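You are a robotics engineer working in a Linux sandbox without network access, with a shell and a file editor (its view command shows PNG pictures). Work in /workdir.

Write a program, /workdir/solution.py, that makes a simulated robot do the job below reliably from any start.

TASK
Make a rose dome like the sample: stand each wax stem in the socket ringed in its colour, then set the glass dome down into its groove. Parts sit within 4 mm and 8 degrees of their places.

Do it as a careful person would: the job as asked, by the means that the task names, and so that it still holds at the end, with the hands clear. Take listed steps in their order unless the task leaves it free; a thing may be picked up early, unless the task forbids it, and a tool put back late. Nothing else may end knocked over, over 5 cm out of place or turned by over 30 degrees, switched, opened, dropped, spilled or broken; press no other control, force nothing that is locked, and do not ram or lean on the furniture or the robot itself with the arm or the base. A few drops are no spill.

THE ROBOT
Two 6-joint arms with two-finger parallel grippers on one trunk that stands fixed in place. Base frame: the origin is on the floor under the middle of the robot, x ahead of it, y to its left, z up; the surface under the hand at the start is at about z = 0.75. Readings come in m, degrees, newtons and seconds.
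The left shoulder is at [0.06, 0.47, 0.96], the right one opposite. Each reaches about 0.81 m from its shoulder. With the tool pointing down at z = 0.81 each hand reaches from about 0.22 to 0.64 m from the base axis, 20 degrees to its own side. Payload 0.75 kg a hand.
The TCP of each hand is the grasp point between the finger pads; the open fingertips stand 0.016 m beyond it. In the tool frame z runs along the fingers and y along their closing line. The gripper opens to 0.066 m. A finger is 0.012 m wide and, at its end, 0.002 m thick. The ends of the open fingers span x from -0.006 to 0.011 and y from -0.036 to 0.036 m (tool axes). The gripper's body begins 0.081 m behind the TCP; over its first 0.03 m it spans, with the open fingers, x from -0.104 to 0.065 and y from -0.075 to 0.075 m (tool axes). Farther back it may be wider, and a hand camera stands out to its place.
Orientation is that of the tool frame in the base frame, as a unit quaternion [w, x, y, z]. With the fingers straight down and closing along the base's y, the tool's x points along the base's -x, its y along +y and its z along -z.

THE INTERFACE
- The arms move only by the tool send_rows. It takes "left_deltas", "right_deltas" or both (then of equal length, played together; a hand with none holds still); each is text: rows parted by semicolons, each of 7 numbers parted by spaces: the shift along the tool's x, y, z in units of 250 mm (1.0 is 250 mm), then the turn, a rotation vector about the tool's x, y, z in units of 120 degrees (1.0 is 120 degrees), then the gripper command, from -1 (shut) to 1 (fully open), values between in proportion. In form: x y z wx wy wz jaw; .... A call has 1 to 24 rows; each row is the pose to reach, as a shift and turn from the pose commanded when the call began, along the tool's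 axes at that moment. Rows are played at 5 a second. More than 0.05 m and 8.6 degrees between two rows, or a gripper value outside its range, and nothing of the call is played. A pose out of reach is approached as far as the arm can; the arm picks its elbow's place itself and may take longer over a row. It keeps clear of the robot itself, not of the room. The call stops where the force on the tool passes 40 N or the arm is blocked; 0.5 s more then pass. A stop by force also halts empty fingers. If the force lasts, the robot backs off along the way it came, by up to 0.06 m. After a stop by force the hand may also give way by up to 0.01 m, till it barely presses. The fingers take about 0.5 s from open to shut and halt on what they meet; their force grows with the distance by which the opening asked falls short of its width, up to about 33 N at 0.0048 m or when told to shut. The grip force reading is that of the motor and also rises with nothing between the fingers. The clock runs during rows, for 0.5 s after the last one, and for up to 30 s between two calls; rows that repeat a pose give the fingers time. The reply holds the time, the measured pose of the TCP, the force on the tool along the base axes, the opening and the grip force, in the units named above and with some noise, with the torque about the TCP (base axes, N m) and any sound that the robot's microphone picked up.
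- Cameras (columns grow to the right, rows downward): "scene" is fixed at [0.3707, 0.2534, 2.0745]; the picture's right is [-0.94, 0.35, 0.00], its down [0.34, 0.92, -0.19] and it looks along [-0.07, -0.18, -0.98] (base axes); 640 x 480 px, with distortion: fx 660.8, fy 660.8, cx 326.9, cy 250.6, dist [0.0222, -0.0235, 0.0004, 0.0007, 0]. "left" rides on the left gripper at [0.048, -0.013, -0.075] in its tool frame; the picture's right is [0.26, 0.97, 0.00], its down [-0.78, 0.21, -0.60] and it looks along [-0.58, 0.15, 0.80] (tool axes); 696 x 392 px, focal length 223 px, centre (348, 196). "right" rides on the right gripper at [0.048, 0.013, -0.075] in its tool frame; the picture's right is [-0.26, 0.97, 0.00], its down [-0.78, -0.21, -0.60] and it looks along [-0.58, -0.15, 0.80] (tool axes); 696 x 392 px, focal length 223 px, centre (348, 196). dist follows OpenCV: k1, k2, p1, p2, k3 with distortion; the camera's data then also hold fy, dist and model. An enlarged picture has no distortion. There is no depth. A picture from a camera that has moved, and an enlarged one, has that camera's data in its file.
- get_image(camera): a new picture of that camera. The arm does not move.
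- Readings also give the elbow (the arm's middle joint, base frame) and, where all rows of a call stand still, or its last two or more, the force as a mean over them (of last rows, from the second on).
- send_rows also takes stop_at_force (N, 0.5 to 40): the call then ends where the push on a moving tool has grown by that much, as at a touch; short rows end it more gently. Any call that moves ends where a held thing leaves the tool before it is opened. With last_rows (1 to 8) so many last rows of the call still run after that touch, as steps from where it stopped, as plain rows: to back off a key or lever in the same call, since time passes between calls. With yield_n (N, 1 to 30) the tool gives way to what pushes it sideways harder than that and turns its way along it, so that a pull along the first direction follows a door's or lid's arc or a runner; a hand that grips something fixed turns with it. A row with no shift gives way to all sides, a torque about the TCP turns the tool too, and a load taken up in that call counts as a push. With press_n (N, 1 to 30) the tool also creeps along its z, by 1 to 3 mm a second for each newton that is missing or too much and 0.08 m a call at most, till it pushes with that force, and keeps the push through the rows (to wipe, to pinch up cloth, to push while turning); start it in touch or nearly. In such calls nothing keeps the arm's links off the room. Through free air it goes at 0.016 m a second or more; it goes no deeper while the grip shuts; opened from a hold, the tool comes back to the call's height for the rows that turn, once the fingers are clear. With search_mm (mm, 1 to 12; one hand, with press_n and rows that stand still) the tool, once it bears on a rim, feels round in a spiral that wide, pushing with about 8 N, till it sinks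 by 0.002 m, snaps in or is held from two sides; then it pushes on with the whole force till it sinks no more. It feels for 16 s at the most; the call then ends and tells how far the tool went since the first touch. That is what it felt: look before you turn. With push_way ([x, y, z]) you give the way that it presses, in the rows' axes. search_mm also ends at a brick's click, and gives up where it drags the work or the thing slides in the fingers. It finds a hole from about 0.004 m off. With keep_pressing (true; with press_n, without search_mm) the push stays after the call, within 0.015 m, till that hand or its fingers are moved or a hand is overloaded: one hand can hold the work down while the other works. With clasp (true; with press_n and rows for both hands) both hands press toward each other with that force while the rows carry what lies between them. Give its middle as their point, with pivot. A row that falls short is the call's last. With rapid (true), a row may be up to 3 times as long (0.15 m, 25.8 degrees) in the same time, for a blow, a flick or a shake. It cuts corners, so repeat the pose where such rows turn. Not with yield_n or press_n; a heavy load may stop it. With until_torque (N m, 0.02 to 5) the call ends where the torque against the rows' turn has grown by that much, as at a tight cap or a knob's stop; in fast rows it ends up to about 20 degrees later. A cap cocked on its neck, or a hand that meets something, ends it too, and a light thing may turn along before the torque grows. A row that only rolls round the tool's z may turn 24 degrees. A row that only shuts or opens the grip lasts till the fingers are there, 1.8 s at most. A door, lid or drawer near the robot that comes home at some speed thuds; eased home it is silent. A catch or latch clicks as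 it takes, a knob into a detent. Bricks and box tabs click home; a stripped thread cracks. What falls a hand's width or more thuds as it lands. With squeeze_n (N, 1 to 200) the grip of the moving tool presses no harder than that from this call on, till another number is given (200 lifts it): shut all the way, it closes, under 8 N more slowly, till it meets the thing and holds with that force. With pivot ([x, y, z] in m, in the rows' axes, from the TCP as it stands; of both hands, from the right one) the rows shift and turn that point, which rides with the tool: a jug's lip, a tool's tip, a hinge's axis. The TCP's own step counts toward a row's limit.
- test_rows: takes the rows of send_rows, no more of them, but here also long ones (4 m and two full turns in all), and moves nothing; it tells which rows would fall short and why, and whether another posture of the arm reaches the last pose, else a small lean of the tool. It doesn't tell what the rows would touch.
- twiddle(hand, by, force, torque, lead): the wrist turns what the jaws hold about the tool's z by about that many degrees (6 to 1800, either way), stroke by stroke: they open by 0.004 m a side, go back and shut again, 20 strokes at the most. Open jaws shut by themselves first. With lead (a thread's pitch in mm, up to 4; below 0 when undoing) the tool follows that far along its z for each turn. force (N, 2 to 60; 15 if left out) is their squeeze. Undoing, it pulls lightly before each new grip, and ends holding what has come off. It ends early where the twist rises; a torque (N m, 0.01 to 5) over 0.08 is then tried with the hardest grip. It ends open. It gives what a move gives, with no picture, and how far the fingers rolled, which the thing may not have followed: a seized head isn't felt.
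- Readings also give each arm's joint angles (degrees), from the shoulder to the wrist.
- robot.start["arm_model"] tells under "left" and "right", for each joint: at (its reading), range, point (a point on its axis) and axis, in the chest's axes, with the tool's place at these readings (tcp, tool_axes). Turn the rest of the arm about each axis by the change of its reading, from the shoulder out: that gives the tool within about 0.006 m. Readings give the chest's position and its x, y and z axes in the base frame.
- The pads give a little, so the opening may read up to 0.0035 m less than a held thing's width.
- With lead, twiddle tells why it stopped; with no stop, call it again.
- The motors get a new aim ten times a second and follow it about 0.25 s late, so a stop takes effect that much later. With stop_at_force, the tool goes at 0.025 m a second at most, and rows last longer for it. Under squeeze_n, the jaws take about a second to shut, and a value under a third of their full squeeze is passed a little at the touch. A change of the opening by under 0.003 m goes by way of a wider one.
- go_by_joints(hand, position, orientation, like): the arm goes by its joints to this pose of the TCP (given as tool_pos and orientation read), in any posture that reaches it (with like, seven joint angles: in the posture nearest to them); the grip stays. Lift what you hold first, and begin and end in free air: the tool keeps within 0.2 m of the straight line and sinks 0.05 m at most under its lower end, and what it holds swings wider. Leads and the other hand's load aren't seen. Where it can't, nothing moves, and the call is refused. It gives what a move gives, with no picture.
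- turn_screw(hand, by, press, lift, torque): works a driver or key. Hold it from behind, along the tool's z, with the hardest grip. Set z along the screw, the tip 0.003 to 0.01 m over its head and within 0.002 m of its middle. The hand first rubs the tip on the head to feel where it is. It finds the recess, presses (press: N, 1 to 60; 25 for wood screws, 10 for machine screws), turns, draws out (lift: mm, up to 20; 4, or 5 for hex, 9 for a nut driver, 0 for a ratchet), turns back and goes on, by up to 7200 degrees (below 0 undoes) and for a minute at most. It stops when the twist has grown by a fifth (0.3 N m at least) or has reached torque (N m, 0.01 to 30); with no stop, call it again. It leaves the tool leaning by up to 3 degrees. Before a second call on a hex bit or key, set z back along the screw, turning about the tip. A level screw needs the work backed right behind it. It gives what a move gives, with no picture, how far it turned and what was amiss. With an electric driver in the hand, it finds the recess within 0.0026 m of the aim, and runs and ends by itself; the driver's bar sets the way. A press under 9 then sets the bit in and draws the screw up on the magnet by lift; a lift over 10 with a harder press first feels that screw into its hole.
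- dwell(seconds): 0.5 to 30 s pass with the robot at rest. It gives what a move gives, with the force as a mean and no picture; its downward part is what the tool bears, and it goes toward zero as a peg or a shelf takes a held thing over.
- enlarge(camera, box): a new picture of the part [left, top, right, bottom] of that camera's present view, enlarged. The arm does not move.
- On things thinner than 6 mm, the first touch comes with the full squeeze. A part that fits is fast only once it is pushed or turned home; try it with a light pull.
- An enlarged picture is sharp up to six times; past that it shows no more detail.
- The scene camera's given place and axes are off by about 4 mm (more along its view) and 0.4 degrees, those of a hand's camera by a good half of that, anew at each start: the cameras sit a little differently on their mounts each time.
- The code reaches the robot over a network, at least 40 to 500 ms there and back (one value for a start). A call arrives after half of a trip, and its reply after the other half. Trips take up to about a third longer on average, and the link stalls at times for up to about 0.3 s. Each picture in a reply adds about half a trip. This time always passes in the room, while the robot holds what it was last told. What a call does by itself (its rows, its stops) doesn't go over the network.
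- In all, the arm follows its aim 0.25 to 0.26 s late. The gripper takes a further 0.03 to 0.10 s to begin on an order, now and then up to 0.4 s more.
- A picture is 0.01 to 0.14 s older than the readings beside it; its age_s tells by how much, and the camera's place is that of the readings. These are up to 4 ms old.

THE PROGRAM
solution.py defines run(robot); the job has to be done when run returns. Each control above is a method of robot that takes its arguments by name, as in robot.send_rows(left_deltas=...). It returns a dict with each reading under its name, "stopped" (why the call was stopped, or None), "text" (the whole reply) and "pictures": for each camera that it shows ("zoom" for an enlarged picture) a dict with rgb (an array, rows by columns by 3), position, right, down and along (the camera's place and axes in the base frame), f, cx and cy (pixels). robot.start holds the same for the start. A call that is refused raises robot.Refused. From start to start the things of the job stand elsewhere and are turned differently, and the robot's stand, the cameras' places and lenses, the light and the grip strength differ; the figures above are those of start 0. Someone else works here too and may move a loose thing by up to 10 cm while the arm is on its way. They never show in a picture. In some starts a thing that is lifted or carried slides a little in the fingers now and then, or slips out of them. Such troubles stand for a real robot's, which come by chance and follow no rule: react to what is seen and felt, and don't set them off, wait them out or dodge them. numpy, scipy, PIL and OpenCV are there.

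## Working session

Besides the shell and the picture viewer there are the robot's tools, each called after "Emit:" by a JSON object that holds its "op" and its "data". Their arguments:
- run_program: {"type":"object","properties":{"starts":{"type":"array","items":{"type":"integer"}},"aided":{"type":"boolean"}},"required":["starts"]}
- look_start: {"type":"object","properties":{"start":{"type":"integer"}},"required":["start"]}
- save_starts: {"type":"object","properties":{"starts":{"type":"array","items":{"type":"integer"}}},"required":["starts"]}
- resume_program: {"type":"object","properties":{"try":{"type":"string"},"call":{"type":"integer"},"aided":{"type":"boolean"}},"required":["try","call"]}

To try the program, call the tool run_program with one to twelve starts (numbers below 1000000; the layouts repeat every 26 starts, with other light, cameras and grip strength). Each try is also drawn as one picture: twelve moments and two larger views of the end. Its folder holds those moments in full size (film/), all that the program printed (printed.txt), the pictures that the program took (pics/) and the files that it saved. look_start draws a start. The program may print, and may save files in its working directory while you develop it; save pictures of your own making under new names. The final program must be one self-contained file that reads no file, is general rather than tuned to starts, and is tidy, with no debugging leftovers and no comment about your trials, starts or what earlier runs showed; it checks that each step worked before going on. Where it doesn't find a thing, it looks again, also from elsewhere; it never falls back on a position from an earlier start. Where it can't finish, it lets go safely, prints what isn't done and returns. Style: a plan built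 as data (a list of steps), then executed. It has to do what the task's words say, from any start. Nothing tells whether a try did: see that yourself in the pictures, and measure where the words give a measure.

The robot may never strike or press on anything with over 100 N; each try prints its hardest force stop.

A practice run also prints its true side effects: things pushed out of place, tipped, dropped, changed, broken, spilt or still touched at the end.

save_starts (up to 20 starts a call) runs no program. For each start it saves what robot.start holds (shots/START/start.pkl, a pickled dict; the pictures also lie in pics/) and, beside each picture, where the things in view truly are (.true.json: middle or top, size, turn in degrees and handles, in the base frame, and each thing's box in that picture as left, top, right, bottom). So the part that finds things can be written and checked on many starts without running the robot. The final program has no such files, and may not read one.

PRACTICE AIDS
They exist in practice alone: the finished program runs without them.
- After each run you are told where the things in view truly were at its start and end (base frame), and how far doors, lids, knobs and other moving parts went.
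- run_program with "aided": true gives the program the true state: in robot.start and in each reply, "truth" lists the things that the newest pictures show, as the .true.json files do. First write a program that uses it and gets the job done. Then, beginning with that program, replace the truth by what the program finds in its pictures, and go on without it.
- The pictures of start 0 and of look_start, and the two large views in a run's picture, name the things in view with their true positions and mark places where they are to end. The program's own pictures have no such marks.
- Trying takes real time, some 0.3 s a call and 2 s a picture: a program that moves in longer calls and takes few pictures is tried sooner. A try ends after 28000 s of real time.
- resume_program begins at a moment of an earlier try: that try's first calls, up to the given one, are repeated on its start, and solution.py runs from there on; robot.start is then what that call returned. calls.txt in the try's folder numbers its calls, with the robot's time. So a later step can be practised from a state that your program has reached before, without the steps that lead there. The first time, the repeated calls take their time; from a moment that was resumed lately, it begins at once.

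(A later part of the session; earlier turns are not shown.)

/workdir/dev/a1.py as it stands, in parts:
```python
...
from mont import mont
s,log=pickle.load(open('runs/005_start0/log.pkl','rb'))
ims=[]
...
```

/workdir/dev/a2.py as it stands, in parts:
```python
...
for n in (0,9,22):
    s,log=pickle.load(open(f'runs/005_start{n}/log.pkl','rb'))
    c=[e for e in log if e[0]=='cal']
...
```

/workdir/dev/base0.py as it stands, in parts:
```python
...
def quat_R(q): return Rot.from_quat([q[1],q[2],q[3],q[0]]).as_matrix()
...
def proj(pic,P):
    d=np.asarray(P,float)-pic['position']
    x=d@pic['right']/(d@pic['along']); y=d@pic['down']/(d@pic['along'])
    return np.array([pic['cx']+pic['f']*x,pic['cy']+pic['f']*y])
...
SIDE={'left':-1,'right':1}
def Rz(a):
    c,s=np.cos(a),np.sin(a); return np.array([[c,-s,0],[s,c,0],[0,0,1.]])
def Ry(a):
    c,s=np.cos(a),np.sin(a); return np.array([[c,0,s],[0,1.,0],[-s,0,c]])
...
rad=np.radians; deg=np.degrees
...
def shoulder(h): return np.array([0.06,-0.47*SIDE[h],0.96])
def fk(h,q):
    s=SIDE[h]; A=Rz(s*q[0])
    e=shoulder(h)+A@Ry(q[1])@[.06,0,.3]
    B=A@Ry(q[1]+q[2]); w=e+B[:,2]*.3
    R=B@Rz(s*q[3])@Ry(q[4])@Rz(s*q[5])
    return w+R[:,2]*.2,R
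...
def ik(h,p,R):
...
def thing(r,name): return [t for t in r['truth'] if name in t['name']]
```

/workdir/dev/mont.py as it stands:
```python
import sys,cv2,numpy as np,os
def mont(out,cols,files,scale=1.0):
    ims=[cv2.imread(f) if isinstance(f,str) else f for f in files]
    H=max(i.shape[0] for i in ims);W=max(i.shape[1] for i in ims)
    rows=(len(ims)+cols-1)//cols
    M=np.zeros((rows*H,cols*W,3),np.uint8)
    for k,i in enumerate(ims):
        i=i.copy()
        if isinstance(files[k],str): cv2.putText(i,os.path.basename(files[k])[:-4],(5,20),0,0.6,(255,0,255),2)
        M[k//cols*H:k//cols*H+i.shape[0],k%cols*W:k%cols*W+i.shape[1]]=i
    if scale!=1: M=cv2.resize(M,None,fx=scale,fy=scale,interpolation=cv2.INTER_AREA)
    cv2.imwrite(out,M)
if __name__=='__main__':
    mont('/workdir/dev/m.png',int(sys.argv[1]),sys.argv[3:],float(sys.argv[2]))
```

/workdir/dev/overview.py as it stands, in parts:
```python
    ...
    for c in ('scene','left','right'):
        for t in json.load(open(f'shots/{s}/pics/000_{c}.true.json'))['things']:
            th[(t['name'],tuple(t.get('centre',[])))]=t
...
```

View /workdir/dev/m.png

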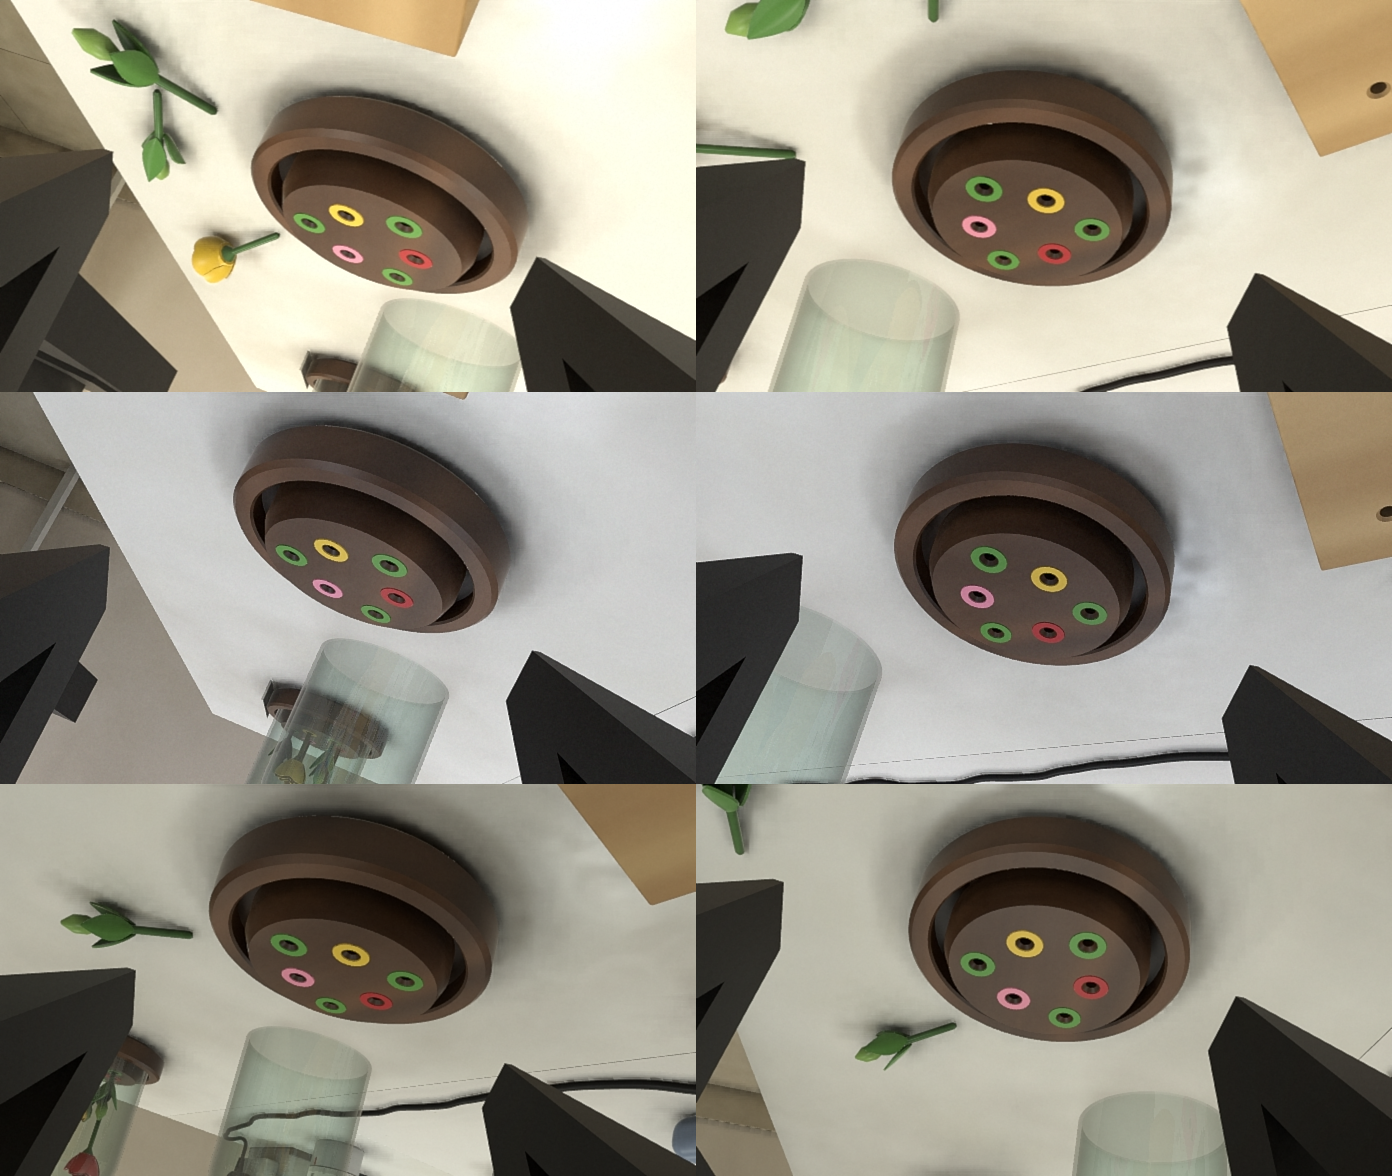

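```bash
cd /workdir; cat > dev/a3.py <<'E'
import sys; sys.path.insert(0,'dev')
from base0 import *
from mont import mont
from scipy.optimize import least_squares
np.set_printoptions(precision=2,suppress=True,linewidth=200)
def ramp(x,a,b): return np.clip((x-a)/(b-a),0,1)
def maps(rgb):
    im=cv2.GaussianBlur(rgb.astype(np.float32),(0,0),.8)
    v=im.max(2); sat=(v-im.min(2))/(v+1)
    m=(sat<.25)&(v>110)&(v<250)
    w=np.median(im[m],0) if m.sum()>500 else np.ones(3)
    im=im/(w/w.mean()).astype(np.float32)
    L=np.log(im+8); rg=L[...,0]-L[...,1]; gb=L[...,1]-L[...,2]; v=im.max(2)
    return dict(green=ramp(-rg,.03,.25)*ramp(gb,.15,.35),red=ramp(rg,.55,.85),
      yellow=ramp(gb,.4,.7)*ramp(rg,.45,.3)*ramp(rg,-.1,0)*ramp(v,80,130),
      pink=ramp(rg,.15,.28)*ramp(gb,.1,.0)*ramp(rg,.95,.75)*ramp(v,90,140),
      brown=ramp(rg+gb,.1,.35)*ramp(v,160,120)*ramp(rg,0,.1))
RINGS=[(c,r*np.array([np.cos(rad(a)),np.sin(rad(a)),0])) for c,r,a in [('red',.02,0),('green',.027,60),('yellow',.02,120),('green',.027,180),('pink',.02,240),('green',.027,300)]]
def pj(pic,R,p,P):
    d=(P-p)@R; return np.stack([pic['cx']+pic['f']*d[...,0]/d[...,2],pic['cy']+pic['f']*d[...,1]/d[...,2]],-1)-.5
def samp(F,uv): return cv2.remap(F,uv[...,0].astype(np.float32),uv[...,1].astype(np.float32),cv2.INTER_LINEAR,borderMode=cv2.BORDER_REPLICATE)
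def edges(F,uv,n,reach):
    t=np.arange(-reach-3,reach+3.01,.5); pr=samp(F,uv[:,None]+n[:,None]*t[None,:,None])
    k=np.arange(-6,7); k=-k*np.exp(-k*k/18.); k/=k[k>0].sum()
    s=cv2.filter2D(pr,-1,k[None].astype(np.float32))[:,5:-5]; t=t[5:-5]
    i=np.argmax((s*(1-.3*(t/reach)**2))[:,1:-1],1)+1; a=np.arange(len(i))
    l,c,r=s[a,i-1],s[a,i],s[a,i+1]
    return t[i]+.5*np.clip(.5*(l-r)/np.minimum(l-2*c+r,-1e-6),-1,1),c
def circ(c,r,n):
    a=np.arange(n)*2*np.pi/n; return c+r*np.stack([np.cos(a),np.sin(a),0*a],1)
G0=np.array([20,27,7.1,58,-28,58,-13,55,-10,0])
def model(G):
    G=G/1000
    return [(c,circ(P/np.linalg.norm(P)*(G[1] if c=='green' else G[0]),G[2],24)) for c,P in RINGS]+[('brown',circ(np.array([0,0,G[k+1]]),G[k],72)) for k in (3,5,7)]
def move(R,p,x):
    D=Rot.from_rotvec(x[3:]).as_matrix(); return D@R,D@p+x[:3]
def fit(pic,R,p):
    M=maps(pic['rgb']); H,W=M['red'].shape; S=0
    for c,P in RINGS:
        F=np.pad(cv2.GaussianBlur(M[c],(0,0),2.5),500)
        for u,v in pj(pic,R,p,circ(P,.0055,10)).round().astype(int): S=S+F[v+380:v+621,u+380:u+621]
    j,i=np.unravel_index(S.argmax(),S.shape)
    p=p-R@np.array([i-120,j-120,0])*(-p@R[:,2])/pic['f']
    for reach in (10,6,4,3):
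        md=model(G0); P=[];U=[];N=[];I=[];o=0
        hull=cv2.convexHull(np.vstack([pj(pic,R,p,X) for c,X in md[6:]]+[pj(pic,R,p,circ(0,.039,72))]).astype(np.float32),returnPoints=False).ravel()
        for k,(c,X) in enumerate(md):
            uv=pj(pic,R,p,X); t=np.roll(uv,-1,0)-np.roll(uv,1,0); n=t[:,::-1]*[1,-1]/np.linalg.norm(t,axis=1)[:,None]
            n*=np.sign(((uv-uv.mean(0))*n).sum())
            d,s=edges(M[c],uv,n,reach); ok=s>.45
            if k>=6: ok&=np.isin(np.arange(72)+72*(k-6),hull)&(reach<10)
            P.append(X[ok]);U.append((uv+n*d[:,None])[ok]);N.append(n[ok]);I.append(o+np.nonzero(ok)[0]);o+=len(X)
        P,U,N,I=map(np.concatenate,(P,U,N,I))
        sol=least_squares(lambda x:((pj(pic,*move(R,p,x),P)-U)*N).sum(1),np.zeros(6),loss='soft_l1',f_scale=.7,x_scale=[.001]*3+[.01]*3)
        R,p=move(R,p,sol.x)
    return R,p,U,N,I,sol.fun
if __name__=='__main__':
  for it in range(2):
    out=[]
    for n in (0,9,22):
        s,log=pickle.load(open(f'runs/005_start{n}/log.pkl','rb'))
        pl=np.array(thing(s,'plinth')[0]['centre']);pl[2]=.778
        for e in log:
            if e[0] in('cal','plinth'):
                pic=e[3] if e[0]=='cal' else e[2]; R0=np.stack([pic['right'],pic['down'],pic['along']],1)
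                R,p,U,N,I,res=fit(pic,Rot.from_matrix(R0).as_matrix(),pic['position']-pl)
                pic={k:v for k,v in pic.items() if k!='rgb'}
                out.append(dict(n=n,h=e[1] if e[0]=='cal' else 'scene',r=e[2] if e[0]=='cal' else None,pic=pic,R=R,p=p,pl=pl,U=U,N=N,I=I,R0=R0,res=res,cmd=e[4:]))
    print('rms',np.percentile([o['res'].std() for o in out],[10,50,90,100]),np.percentile([len(o['res']) for o in out],[0,10,50,90]))
    # geometry by Schur complement
    Hh=np.eye(10)*1e-3;g=np.zeros(10);Hh[5,5]=1e9
    for o in out:
        if o['res'].std()>1.2: continue
        f=lambda x:((pj(o['pic'],*move(o['R'],o['p'],x[:6]),np.vstack([X for c,X in model(G0+x[6:])])[o['I']])-o['U'])*o['N']).sum(1)
        r0=f(np.zeros(16));J=np.stack([(f(d*1e-6)-r0)/1e-6 for d in np.eye(16)],1); w=1/np.sqrt(1+r0**2);J*=w[:,None];r0=r0*w
        Q=np.linalg.qr(J[:,:6])[0];B=J[:,6:]-Q@(Q.T@J[:,6:]);Hh+=B.T@B;g+=B.T@r0
    G0=G0-np.linalg.solve(Hh,g);print(G0)
  pickle.dump(out,open('dev/cal.pkl','wb'))
  for o in out:
    if o['h']=='scene': print(o['n'],o['p']+o['pl']-o['pic']['position'],deg(Rot.from_matrix(o['R']@o['R0'].T).as_rotvec()))
E
python3 dev/a3.py
```

```text
rms [0.32 0.78 0.99 1.62] [154.  173.2 200.  218. ]
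[ 20.12  27.12   7.22  57.45 -19.99  58.   -11.14  56.28  -9.46   0.  ]
rms [0.21 0.59 0.87 1.07] [160. 182. 216. 218.]
[ 20.1   27.13   7.23  57.86 -12.33  58.   -10.98  56.41  -9.31   0.  ]
0 [ 0.01 -0.02  0.01] [ 1.14 -0.    0.16]
9 [-0.   -0.01  0.01] [ 0.87 -0.18 -0.18]
22 [ 0.01 -0.    0.01] [ 0.24  0.16 -0.36]
```

```bash
cd /workdir; cat > dev/a4.py <<'E'
import sys; sys.path.insert(0,'dev')
from a3 import *
ims=[]
for n in (0,9):
    s,log=pickle.load(open(f'runs/005_start{n}/log.pkl','rb'))
    pl=np.array(thing(s,'plinth')[0]['centre']);pl[2]=.778
    c=[e for e in log if e[0]=='cal']
    c.sort(key=lambda e:(e[3]['position'][2]-.778)/np.linalg.norm(e[3]['position']-pl))
    pic=c[2][3];R0=np.stack([pic['right'],pic['down'],pic['along']],1)
    R,p,U,N,I,res=fit(pic,Rot.from_matrix(R0).as_matrix(),pic['position']-pl)
    im=pic['rgb'][:,:,::-1].copy()
    for u in pj(pic,R,p,np.vstack([X for c,X in model(G0)])): cv2.circle(im,tuple(u.round().astype(int)),1,(255,0,0),-1)
    for u in U: cv2.circle(im,tuple(u.round().astype(int)),1,(0,255,255),-1)
    ims+=[im,cv2.cvtColor((maps(pic['rgb'])['brown']*255).astype(np.uint8),8)]
mont('dev/m.png',2,ims)
E
python3 dev/a4.py
```

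```text
(no output)
```

View /workdir/dev/m.png

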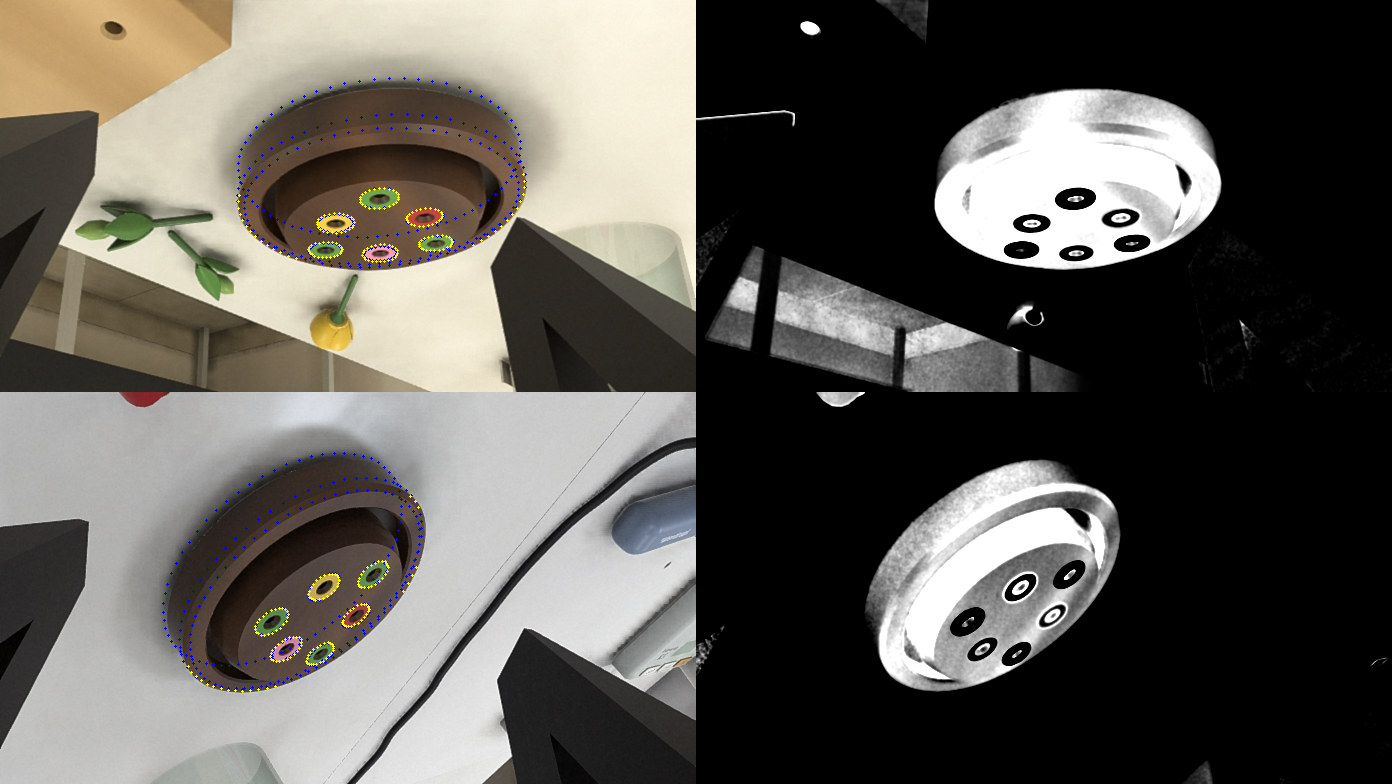

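```bash
cd /workdir; sed -i 's/G0=np.array(\[20,27,7.1,58,-28,58,-13,55,-10,0\])/G0=np.array([20,27,7.1,58,-22,58,-9,55.5,-7,0])/; s/pl\[2\]=.778/pl[2]=.772/; s/for it in range(2):/for it in range(3):/; s/for reach in (10,6,4,3)/for reach in (10,9,6,4,3)/;s/brown=ramp(rg+gb,.1,.35)\*ramp(v,160,120)\*ramp(rg,0,.1)/brown=ramp(rg+gb,.05,.22)*ramp(v,160,120)*ramp(rg,0,.07)/' dev/a3.py; python3 dev/a3.py
cat > dev/a5.py <<'E'
import sys; sys.path.insert(0,'dev')
from a3 import *
out=pickle.load(open('dev/cal.pkl','rb'))
# nominal geometry
def fkg(h,q,g):
    s=SIDE[h]; A=Rz(s*q[0])
    e=shoulder(h)+[0,0,g[0]]+A@Ry(q[1])@[.06+g[1],0,.3+g[2]]
    B=A@Ry(q[1]+q[2]); w=e+B[:,2]*(.3+g[3])
    R=B@Rz(s*q[3])@Ry(q[4])@Rz(s*q[5])
    return w+R@[g[4],g[5],.2+g[6]],R,e
D=[o for o in out if o['h']!='scene']
def res(g): 
    r=[]
    for o in D:
        h=o['h'];p,R,e=fkg(h,rad(np.delete(o['r'][h+'_joint angles'],2)),g); r+=[p-o['r'][h+'_tool_pos'],e-o['r'][h+'_elbow']]
    return np.concatenate(r)*1000
s=least_squares(res,np.zeros(7));print('geom',s.x*1000,s.fun.std())
for h in SIDE:
    X=[(fk(h,rad(np.delete(o['r'][h+'_joint angles'],2)))[1],o) for o in D if o['h']==h]
    np.set_printoptions(precision=4)
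    print(h,np.mean([R.T@(o['pic']['position']-o['r'][h+'_tool_pos']) for R,o in X],0),np.std([R.T@(o['pic']['position']-o['r'][h+'_tool_pos']) for R,o in X],0),np.mean([R.T@o['R0'] for R,o in X],0).T)
    print(np.mean([deg(Rot.from_matrix(R.T@quat_R(o['r'][h+'_orientation'])).as_rotvec()) for R,o in X],0))
E
python3 dev/a5.py
```

```text
rms [0.46 0.89 1.38 1.63] [189.  204.2 214.  218. ]
[ 20.01  27.05   7.2   57.62 -23.89  58.   -10.53  54.66  -7.71   0.  ]
rms [0.22 0.6  0.81 1.  ] [189.  206.2 214.  218. ]
[ 20.02  27.04   7.21  57.3  -25.31  58.   -10.73  56.07  -8.84   0.  ]
rms [0.21 0.54 0.73 0.95] [187. 206. 216. 218.]
[ 20.02  27.03   7.2   57.13 -25.65  58.   -10.85  56.2   -8.95   0.  ]
0 [ 0.   -0.01 -0.  ] [ 0.94 -0.1   0.17]
9 [-0.   -0.01 -0.  ] [ 0.37 -0.03 -0.18]
22 [ 0.01 -0.01 -0.  ] [ 0.37  0.28 -0.36]
geom [-0.08 -0.52  0.05 -0.   -0.07 -0.03 -0.21] 0.29921289991091626
left [ 0.0478 -0.0126 -0.0747] [0.0005 0.0005 0.0003] [[ 0.2575  0.9663  0.0003]
 [-0.7747  0.2066 -0.5976]
 [-0.5775  0.1536  0.8018]]
[ 0.0079 -0.058  -0.0563]
right [ 0.0477  0.0127 -0.0747] [0.0005 0.0005 0.0003] [[-0.2557  0.9667  0.0001]
 [-0.7756 -0.2051 -0.597 ]
 [-0.5771 -0.1527  0.8022]]
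[ 0.0081 -0.0412  0.028 ]
```

```bash
cd /workdir; cat > dev/a6.py <<'E'
import sys; sys.path.insert(0,'dev')
from a3 import *
out=pickle.load(open('dev/cal.pkl','rb'))
CP={'left':np.array([.0477,-.0127,-.0747]),'right':np.array([.0477,.0127,-.0747])}
CR={h:Rot.from_matrix(np.array([[-s*.2566,.9665,0],[-.7752,-s*.2058,-.5973],[-.5773,-s*.1532,.802]]).T).as_matrix() for h,s in SIDE.items()}
def chain(h,q):
    s=SIDE[h]; A=Rz(s*q[0]); sh=shoulder(h)
    e=sh+A@Ry(q[1])@[.05955,0,.3]
    B=A@Ry(q[1]+q[2]); w=e+B[:,2]*.3; C=B@Rz(s*q[3])
    R=C@Ry(q[4])@Rz(s*q[5])
    return w+R[:,2]*.1998,R,[sh,sh,e,w,w,w],[s*A[:,2],A[:,1],A[:,1],s*B[:,2],C[:,1],s*R[:,2]]
def torque(h,q):
    p,R,pts,ax=chain(h,q); sh,e,w=pts[0],pts[2],pts[3]
    ms=[(1,.8,sh+(e-sh)*.7),(2,.32,e+(w-e)*.35),(3,.41,e+(w-e)*.84),(4,.12,w+R[:,2]*.045),(5,.6,p+R@[-.012,0,-.095])]
    return np.array([sum(np.cross(c-pts[j],[0,0,-9.81*m])@ax[j] for k,m,c in ms if k>=j) for j in range(6)])
def qread(o):
    h=o['h'];r=o['r'];q0=rad(np.delete(r[h+'_joint angles'],2))
    def f(q):
        p,R,pts,_=chain(h,q)
        return np.r_[(q-q0)/rad(.04),(p-r[h+'_tool_pos'])/1e-4,(pts[2]-r[h+'_elbow'])/1e-4,Rot.from_matrix(R@CR[h]@o['R0'].T).as_rotvec()/rad(.03)]
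    s=least_squares(f,q0); return s.x,s.fun
if __name__=='__main__':
  D=[o for o in out if o['h']!='scene']
  rr=[]
  for o in D:
    o['q'],r=qread(o);rr.append(r);o['tau']=torque(o['h'],o['q']);o['pl'][2]=.778
    o['qc']=min(ik(o['h'],*o['cmd']),key=lambda x:abs(x-o['q']).sum())
  print(np.std(rr,0),np.mean(rr,0))
  for a,b in zip(D,D[1:]): b['dir']=np.sign(b['q']-a['q'])
  D[0]['dir']=np.zeros(6)
  pickle.dump(D,open('dev/cal2.pkl','wb'))
  def resid(o,x):
    h=o['h']; q=o['q']+x[:6]+x[12:18]*o['tau']+x[18:24]*np.tanh(o['tau']/.05)+x[24:30]*o['dir']+x[36:42]*o['q']
    p,R,_,_=chain(h,q); B=Rot.from_rotvec(x[33:36]).as_matrix(); p=shoulder(h)+x[30:33]+B@(p-shoulder(h));R=B@R
    c=p+R@(CP[h]+x[6:9]);C=R@Rot.from_rotvec(x[9:12]).as_matrix()@CR[h]
    return np.r_[(C.T@(o['pl']-c)+o['R'].T@o['p'])*1000,deg(Rot.from_matrix(C@o['R'].T).as_rotvec())]
  Wt=np.array([1,1,.7,2,2,3])
  sg=np.r_[[rad(3)]*6,[.003]*3,[rad(.4)]*3,[.05]*6,[.02]*6,[.02]*6,[.005]*3,[.02]*3,[.02]*6]
  for n in (0,9,22):
    for h in SIDE:
        E=[o for o in D if o['n']==n and o['h']==h][1:]
        print(n,h,'raw',np.sqrt(np.mean([resid(o,np.zeros(42))**2 for o in E],0)))
        for name,idx in (('off+cam',range(12)),('+flex',range(18)),('+gb',range(24)),('+dir',range(30)),('+base',range(36)),('+gain',range(42))):
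            idx=list(idx)
            def f(y):
                x=np.zeros(42);x[idx]=y*sg[idx]; return np.r_[np.concatenate([resid(o,x)*Wt for o in E]),y]
            s=least_squares(f,np.zeros(len(idx)),max_nfev=4); x=np.zeros(42);x[idx]=s.x*sg[idx]
            print('  ',name,np.sqrt(np.mean([resid(o,x)**2 for o in E],0)))
            if name=='+dir': print('      off',deg(x[:6]),'cam',x[6:9]*1000,deg(x[9:12]),'\n      flex',deg(x[12:18]),'gb',deg(x[18:24]),'dir',deg(x[24:30]))
        print('      base',x[30:33]*1000,deg(x[33:36]),'gain%',x[36:]*100)
E
time python3 dev/a6.py
```

```text
[0.87 0.9  1.08 1.32 1.03 1.84 1.09 1.11 0.83 2.47 2.51 2.24 1.5  1.46 1.48] [ 0.1  -0.07  0.12  0.09 -0.04 -0.03  0.   -0.21  0.    0.23  0.2   0.03  0.5   0.07 -0.58]
0 left raw [10.06 13.21  4.34  3.19  0.82  2.14]
   off+cam [0.8  0.97 0.59 0.38 0.25 0.1 ]
   +flex [0.53 0.55 0.48 0.34 0.19 0.09]
   +gb [0.5  0.55 0.49 0.34 0.19 0.1 ]
   +dir [0.48 0.51 0.46 0.34 0.18 0.11]
      off [ 0.36  1.5  -0.06 -2.67  2.09 -0.2 ] cam [ 0.48 -0.43 -1.32] [0.03 0.31 0.01] 
      flex [ 0.   -0.09 -0.3  -0.69  0.29  0.  ] gb [ 0.    0.22 -0.01  0.06  0.02 -0.04] dir [-0.02  0.05  0.07  0.02  0.03 -0.03]
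   +base [0.23 0.22 0.27 0.1  0.09 0.06]
   +gain [0.23 0.2  0.22 0.11 0.08 0.05]
      base [ 6.16 -0.86  1.29] [ 0.35 -0.04 -0.08] gain% [0.27 0.72 0.26 0.06 0.09 0.04]
0 right raw [6.98 4.87 5.02 2.15 3.01 4.3 ]
   off+cam [0.2  0.3  0.35 0.08 0.13 0.04]
   +flex [0.2  0.3  0.32 0.1  0.12 0.04]
   +gb [0.2  0.29 0.32 0.1  0.12 0.03]
   +dir [0.16 0.27 0.33 0.1  0.12 0.03]
      off [ 1.41  0.23 -0.56 -3.37 -0.32 -3.09] cam [ 3.69 -2.59 -2.64] [-0.19  0.09 -0.  ] 
      flex [-0.   -0.01  0.08  0.63  0.09  0.01] gb [ 0.    0.03 -0.08 -0.02  0.05  0.04] dir [-0.    0.01  0.03  0.02  0.01  0.  ]
   +base [0.17 0.26 0.35 0.08 0.09 0.04]
   +gain [0.16 0.27 0.33 0.08 0.09 0.03]
      base [-0.47  2.04  0.38] [-0.06  0.06  0.15] gain% [ 0.09 -0.25  0.14 -0.03  0.28  0.01]
9 left raw [3.08 4.21 4.38 0.35 1.87 0.81]
   off+cam [0.6  0.59 0.43 0.19 0.31 0.12]
   +flex [0.49 0.51 0.43 0.18 0.29 0.11]
   +gb [0.48 0.51 0.43 0.18 0.29 0.11]
   +dir [0.43 0.44 0.36 0.18 0.28 0.12]
      off [-0.63  0.74 -0.68  1.02  1.51  0.16] cam [ 2.01  0.15 -1.98] [ 0.23  0.12 -0.01] 
      flex [ 0.   -0.04 -0.01  0.06  0.13 -0.04] gb [-0.    0.11 -0.1  -0.09 -0.06  0.06] dir [-0.02  0.03  0.04  0.04 -0.03 -0.  ]
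   +base [0.29 0.28 0.3  0.11 0.09 0.06]
   +gain [0.29 0.27 0.27 0.11 0.09 0.06]
      base [ 3.77 -0.91  1.5 ] [-0.19  0.24  0.08] gain% [ 0.23 -0.28  0.38 -0.09  0.16 -0.02]
9 right raw [4.62 7.05 4.6  1.16 2.85 2.86]
   off+cam [0.37 0.29 0.46 0.1  0.15 0.04]
   +flex [0.34 0.31 0.45 0.08 0.12 0.05]
   +gb [0.34 0.31 0.45 0.08 0.13 0.05]
   +dir [0.32 0.29 0.47 0.09 0.13 0.05]
      off [ 1.27 -0.48 -0.08 -2.53 -0.92 -1.85] cam [ 0.13 -1.13 -0.96] [ 0.08 -0.05 -0.02] 
      flex [0.   0.04 0.02 0.63 0.39 0.02] gb [ 0.   -0.07 -0.01  0.03 -0.06  0.02] dir [-0.   -0.01 -0.01  0.02 -0.01  0.01]
   +base [0.29 0.27 0.39 0.09 0.11 0.05]
   +gain [0.26 0.25 0.38 0.09 0.1  0.04]
      base [-1.38  1.54  0.82] [0.18 0.2  0.15] gain% [-0.21  0.04 -0.06 -0.59  0.33  0.02]
22 left raw [1.59 1.1  0.76 0.25 0.25 0.3 ]
   off+cam [0.34 0.34 0.23 0.12 0.09 0.05]
   +flex [0.31 0.3  0.22 0.11 0.09 0.05]
   +gb [0.31 0.3  0.22 0.11 0.09 0.05]
   +dir [0.27 0.29 0.22 0.11 0.09 0.05]
      off [-0.05  0.15  0.03 -0.07  0.44 -0.18] cam [ 0.3   1.76 -0.89] [ 0.07 -0.24 -0.02] 
      flex [ 0.    0.   -0.09  0.11  0.16 -0.01] gb [-0.    0.02  0.    0.01  0.   -0.01] dir [-0.01 -0.    0.01  0.03 -0.01  0.01]
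   +base [0.27 0.28 0.22 0.09 0.09 0.05]
   +gain [0.26 0.27 0.19 0.09 0.08 0.04]
      base [0.16 0.19 1.37] [0.24 0.22 0.01] gain% [-0.02  0.06  0.35  0.02  0.08  0.04]
22 right raw [4.4  4.51 4.03 1.83 1.37 1.75]
   off+cam [0.38 0.44 0.4  0.16 0.13 0.05]
   +flex [0.32 0.37 0.38 0.12 0.15 0.05]
   +gb [0.3  0.36 0.4  0.12 0.16 0.05]
   +dir [0.28 0.33 0.38 0.12 0.15 0.05]
      off [ 0.67  0.97  0.04 -2.07  0.38 -1.11] cam [-1.85  1.5  -2.53] [ 0.08  0.08 -0.05] 
      flex [-0.   -0.03 -0.2  -0.24  0.58  0.05] gb [ 0.    0.14  0.01 -0.01 -0.05  0.13] dir [ 0.    0.01  0.03  0.03 -0.   -0.  ]
   +base [0.24 0.28 0.33 0.09 0.12 0.03]
   +gain [0.24 0.28 0.33 0.09 0.12 0.03]
      base [1.04 1.16 1.04] [-0.38 -0.25  0.09] gain% [-0.22  0.05  0.17  0.14  0.12  0.02]
real	0m24.831s
user	0m25.020s
sys	0m0.114s
```

```bash
cd /workdir; cat > dev/a7.py <<'E'
import sys; sys.path.insert(0,'dev')
from a6 import *
import json
D=pickle.load(open('dev/cal2.pkl','rb'))
im=np.full((700,1500,3),255,np.uint8)
for j in range(6):
    T=np.array([o['tau'][j] for o in D]);e=np.array([deg(o['q']-o['qc'])[j] for o in D]);d=np.array([o['dir'][j] for o in D])
    A=np.c_[T,-d,-d*abs(T),np.ones(len(T))]
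    s=least_squares(lambda x:A@x-e,np.zeros(4),loss='soft_l1',f_scale=.05);print(j,s.x,np.median(abs(s.fun)),T.min(),T.max())
    for k in range(6):
        m=slice(k*30+1,k*30+30); s2=least_squares(lambda x:np.r_[A[m]@x-e[m],(x-s.x)*[.3,.3,3,3]],s.x,loss='soft_l1',f_scale=.05);print('    ',s2.x.round(3).tolist(),np.median(abs(s2.fun[:-4])).round(3))
    for k,(t,y,dd) in enumerate(zip(T,e,d)):
        x=(t-T.min())/(np.ptp(T)+1e-9) if j else k/180
        cv2.circle(im,(int(j%3*500+20+460*x),int(j//3*350+330-310*(y-e.min())/np.ptp(e))),4,[(255,0,0),(255,150,0),(0,0,255),(0,150,255),(0,130,0),(0,230,0)][k//30],-1 if dd>0 else 1)
    cv2.putText(im,f'j{j+1} {e.min():.2f}..{e.max():.2f}',(j%3*500+20,j//3*350+20),0,.6,(0,0,0),1)
cv2.imwrite('dev/m.png',im)
seen={}
for s in range(26):
    for c in ('scene','left','right'):
        th=json.load(open(f'shots/{s}/pics/000_{c}.true.json'))['things']
        for t in th:
            if s in(1,3,5,10,13,21): seen[t['name']]=t
for t in seen.values():
    if 'stem' not in t['name']: print({k:v for k,v in t.items() if k!='box'})
E
python3 dev/a7.py
```

```text
0 [ 0.    0.13 -0.03 -0.  ] 0.0516729255233678 0.0 0.0
     [0.0, 0.132, -0.028, 0.007] 0.035
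     [0.0, 0.139, -0.028, -0.001] 0.032
     [0.0, 0.069, -0.028, 0.019] 0.064
     [0.0, 0.137, -0.028, 0.003] 0.057
     [0.0, 0.164, -0.028, -0.007] 0.047
     [0.0, 0.111, -0.028, -0.016] 0.035
1 [0.16 0.49 0.05 0.1 ] 0.08299456846239256 5.115930555196206 9.017348927282619
     [0.155, 0.529, 0.044, 0.1] 0.052
     [0.168, 0.407, 0.057, 0.096] 0.078
     [0.157, 0.426, 0.068, 0.097] 0.09
     [0.171, 0.411, 0.049, 0.095] 0.136
     [0.162, 0.359, 0.073, 0.097] 0.063
     [0.16, 0.442, 0.055, 0.097] 0.057
2 [ 0.28  0.56 -0.04 -0.62] 0.15033085875958316 2.788603497466033 3.6390508700569013
     [0.29, 0.567, -0.039, -0.616] 0.133
     [0.26, 0.533, -0.045, -0.616] 0.17
     [0.288, 0.633, -0.038, -0.617] 0.149
     [0.261, 0.444, -0.044, -0.616] 0.279
     [0.309, 0.6, -0.042, -0.617] 0.102
     [0.284, 0.566, -0.044, -0.616] 0.087
3 [0.96 0.12 0.06 0.05] 0.10234896620788936 -0.4841534288642246 0.31221229489638175
     [0.964, 0.215, 0.056, 0.062] 0.084
     [0.734, 0.127, 0.058, 0.069] 0.067
     [1.285, 0.049, 0.058, 0.044] 0.109
     [0.902, 0.075, 0.059, 0.033] 0.056
     [0.735, 0.184, 0.053, 0.053] 0.122
     [0.902, 0.096, 0.057, 0.047] 0.058
4 [ 0.26  0.13  0.36 -0.01] 0.16089988424196494 -0.16082354722178135 0.40199449483993566
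     [0.508, 0.145, 0.359, -0.028] 0.082
     [0.09, 0.178, 0.354, 0.069] 0.142
     [0.038, 0.192, 0.355, -0.0] 0.158
     [0.166, 0.061, 0.356, -0.008] 0.254
     [0.164, 0.13, 0.358, -0.021] 0.145
     [0.329, 0.116, 0.357, -0.014] 0.08
5 [-0.7   0.23  0.37 -0.04] 0.10283054344253327 -0.046697877307246144 0.051684930112198046
     [-0.733, 0.209, 0.369, -0.033] 0.103
     [-0.704, 0.257, 0.368, -0.094] 0.062
     [-0.683, 0.219, 0.368, -0.028] 0.08
     [-0.671, 0.222, 0.368, -0.028] 0.097
     [-0.675, 0.252, 0.368, 0.015] 0.151
     [-0.71, 0.233, 0.368, -0.047] 0.087
{'name': 'green leaf sprig', 'centre': [0.27, 0.226, 0.756], 'size': [0.021, 0.022, 0.062], 'yaw': -16.0, 'tilt': 78, 'foot_top_z': [0.739, 0.773]}
{'name': 'glass dome', 'centre': [0.338, -0.216, 0.833], 'size': [0.094, 0.092, 0.167], 'yaw': 29.0, 'tilt': 0, 'foot_top_z': [0.75, 0.917]}
{'name': 'drying block', 'centre': [0.36, 0.175, 0.762], 'size': [0.17, 0.11, 0.025], 'yaw': -90.0, 'tilt': 0, 'foot_top_z': [0.75, 0.775]}
{'name': 'walnut plinth', 'centre': [0.395, -0.02, 0.764], 'size': [0.116, 0.116, 0.028], 'yaw': -90.0, 'tilt': 0, 'foot_top_z': [0.75, 0.778]}
{'name': 'finished sample', 'centre': [0.389, -0.365, 0.838], 'size': [0.116, 0.118, 0.177], 'yaw': -90.0, 'tilt': 0, 'foot_top_z': [0.75, 0.927]}
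{'name': 'warming plate', 'centre': [0.688, 0.263, 0.804], 'size': [0.291, 0.164, 0.109], 'yaw': -88.0, 'tilt': 0, 'foot_top_z': [0.75, 0.859]}
{'name': 'fan button', 'centre': [0.704, 0.041, 0.779], 'handles': [[0.704, 0.041, 0.78]], 'moves': 'slides', 'axis': [0.0, 0.0, -1.0], 'now': -0.0, 'shut_open': [0.0, 0.002]}
{'name': 'warming plate cord', 'centre': [0.599, -0.24, 0.757], 'corners': [[0.663, -0.558, 0.761], [0.634, 0.115, 0.78], [0.634, 0.115, 0.78], [0.624, -0.541, 0.763]], 'top_z': 0.782}
{'name': 'blue hand fan', 'centre': [0.725, 0.047, 0.768], 'size': [0.086, 0.185, 0.037], 'yaw': -74.0, 'tilt': 0, 'foot_top_z': [0.75, 0.787]}
{'name': 'fan rotor', 'centre': [0.773, 0.061, 0.768], 'moves': 'turns', 'axis': [0.0, 0.0, 1.0], 'pivot': [0.773, 0.061, 0.768], 'now': 0.0, 'shut_open': [0.0, 360.0]}
{'name': 'grey petal veiner', 'centre': [0.704, 0.485, 0.764], 'size': [0.064, 0.08, 0.013], 'yaw': -83.0, 'tilt': 0, 'foot_top_z': [0.758, 0.771]}
{'name': 'white wax petal', 'centre': [0.641, 0.621, 0.77], 'size': [0.077, 0.1, 0.002], 'yaw': -73.0, 'tilt': 0, 'foot_top_z': [0.769, 0.772]}
{'name': 'dial', 'centre': [0.7, -0.39, 0.798], 'moves': 'turns', 'axis': [0.0, 0.0, -1.0], 'pivot': [0.7, -0.39, 0.789], 'now': 0.0, 'shut_open': [0.0, 355.0]}
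{'name': 'kitchen timer', 'centre': [0.7, -0.39, 0.767], 'size': [0.062, 0.062, 0.034], 'yaw': -90.0, 'tilt': 0, 'foot_top_z': [0.75, 0.784]}
{'name': 'warming plate plug', 'centre': [0.674, -0.558, 0.807], 'size': [0.035, 0.054, 0.045], 'yaw': -90.0, 'tilt': 90, 'foot_top_z': [0.78, 0.834]}
{'name': 'pink silicone mould sheet', 'centre': [0.749, 0.475, 0.754], 'size': [0.158, 0.216, 0.008], 'yaw': -89.0, 'tilt': 0, 'foot_top_z': [0.75, 0.758]}
```

View /workdir/dev/m.png

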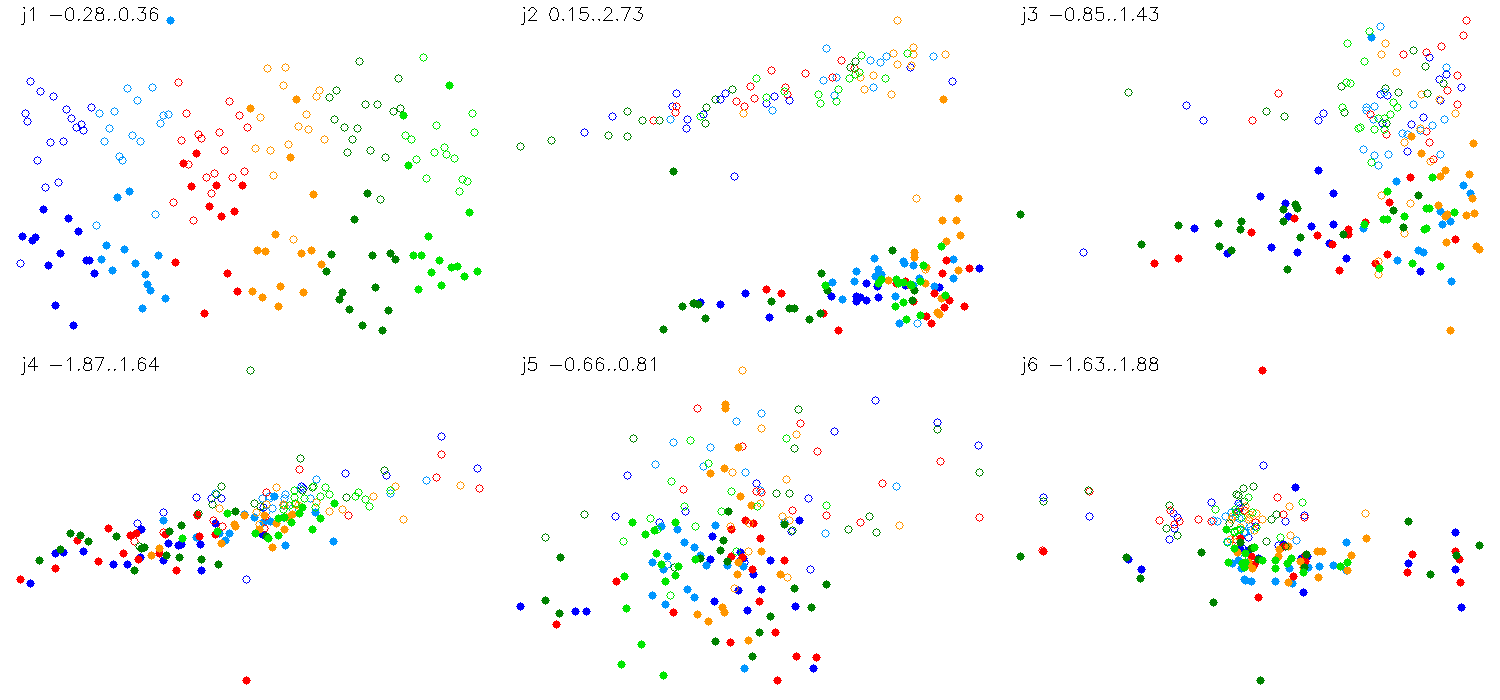

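```bash
cd /workdir; cat > dev/a8.py <<'E'
import sys; sys.path.insert(0,'dev')
from a6 import *
D=pickle.load(open('dev/cal2.pkl','rb'))
def tool(h,q,x):
    q=q+x[:6]+x[18:24]*torque(h,q)
    p,R,_,_=chain(h,q); B=Rot.from_rotvec(x[15:18]).as_matrix(); return shoulder(h)+x[12:15]+B@(p-shoulder(h)),B@R
def resid(o,x):
    h=o['h'];p,R=tool(h,o['q'],x)
    c=p+R@(CP[h]+x[6:9]);C=R@Rot.from_rotvec(x[9:12]).as_matrix()@CR[h]
    return np.r_[(C.T@(o['pl']-c)+o['R'].T@o['p'])*1000,deg(Rot.from_matrix(C@o['R'].T).as_rotvec())]
sg=np.r_[[rad(3)]*6,[.003]*3,[rad(.3)]*3,[.004]*3,[.006]*3,[.003]*6]
E=[o for o in D if o['n']==0 and o['h']=='left']
x=least_squares(lambda y:np.r_[np.concatenate([resid(o,y*sg)*[4,4,3,10,10,20] for o in E]),y],np.zeros(24),max_nfev=5).x*sg
print(x[6:9]*1000,deg(x[9:12]),deg(x[18:]))
s,log=pickle.load(open('runs/005_start0/log.pkl','rb'))
F=[e for e in log if e[0]=='finger'];pic=F[0][3];print([e[2]['left_opening'] for e in F[:4]])
c=CP['left']+x[6:9];C=Rot.from_rotvec(x[9:12]).as_matrix()@CR['left']
obs={'A':[(-1,66,138,67),(1,66,573,176),(-1,33,255,96),(1,33,473,151),(-1,6.6,347,118),(1,6.6,387,129)],'B':[(-1,66,134,130),(1,66,546,227),(-1,33,245,157),(1,33,450,205),(1,6.6,368,186)],'C':[(-1,66,84,163),(1,66,599,278),(-1,33,217,193),(1,33,488,255),(1,6.6,394,235)]}
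for k,o in obs.items():
    r=least_squares(lambda y:np.concatenate([pj(pic,C,c,np.array([y[0],y[3]+sg_*(w/2+y[1]),y[2]])/1000)-[u,v] for sg_,w,u,v in o]),np.zeros(4));print(k,r.x,r.fun.std())
sc=[o for o in out if o['n']==0 and o['h']=='scene'][0]
S=[e for e in log if e[0]=='shape'];ims=[]
for i,ax,scale,z0,half,off in ((7,0,7,25,50,0),(3,1,7,25,50,0),(6,0,3,25,116,0),(8,1,3,25,116,0)):
    r,pic=S[i][1],S[i][2];p,R=tool('left',rad(np.delete(r['left_joint angles'],2)),x)
    Z,X=np.meshgrid(z0-np.arange(900)/scale,np.arange(700)/scale-half)
    P=p+R[:,2]*Z[...,None]/1000+R[:,ax]*X[...,None]/1000
    im=samp(pic['rgb'][:,:,::-1].copy(),pj(pic,sc['R'],sc['p']+[.445,-.02,.778],P));im=(255*(im/255.)**.6).astype(np.uint8)
    st=10 if scale>5 else 20
    for z in range(20,-300,-st): u=int((z0-z)*scale);cv2.line(im,(u,0),(u,700),(255,120,0),1);cv2.putText(im,str(z),(u+2,12),0,.4,(0,0,200))
    for y in range(-120,121,st): v=int((y+half)*scale);cv2.line(im,(0,v),(900,v),(255,120,0),1);cv2.putText(im,str(y),(2,v-2),0,.4,(0,0,200))
    ims.append(im)
mont('dev/m.png',2,ims)
E
python3 dev/a8.py
```

```text
[ 1.   -0.97 -0.38] [-0.    0.18  0.  ] [ 0.   -0.01 -0.12 -0.08  0.19 -0.05]
[0.066, 0.033, 0.006, 0.0]
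A [ 8.85 -0.19 14.48 -0.1 ] 0.766144619435292
B [-0.93 -0.3  14.38 -0.05] 0.5856487434245505
C [ 2.1   1.89 -2.07  0.03] 0.8964195818829879
```

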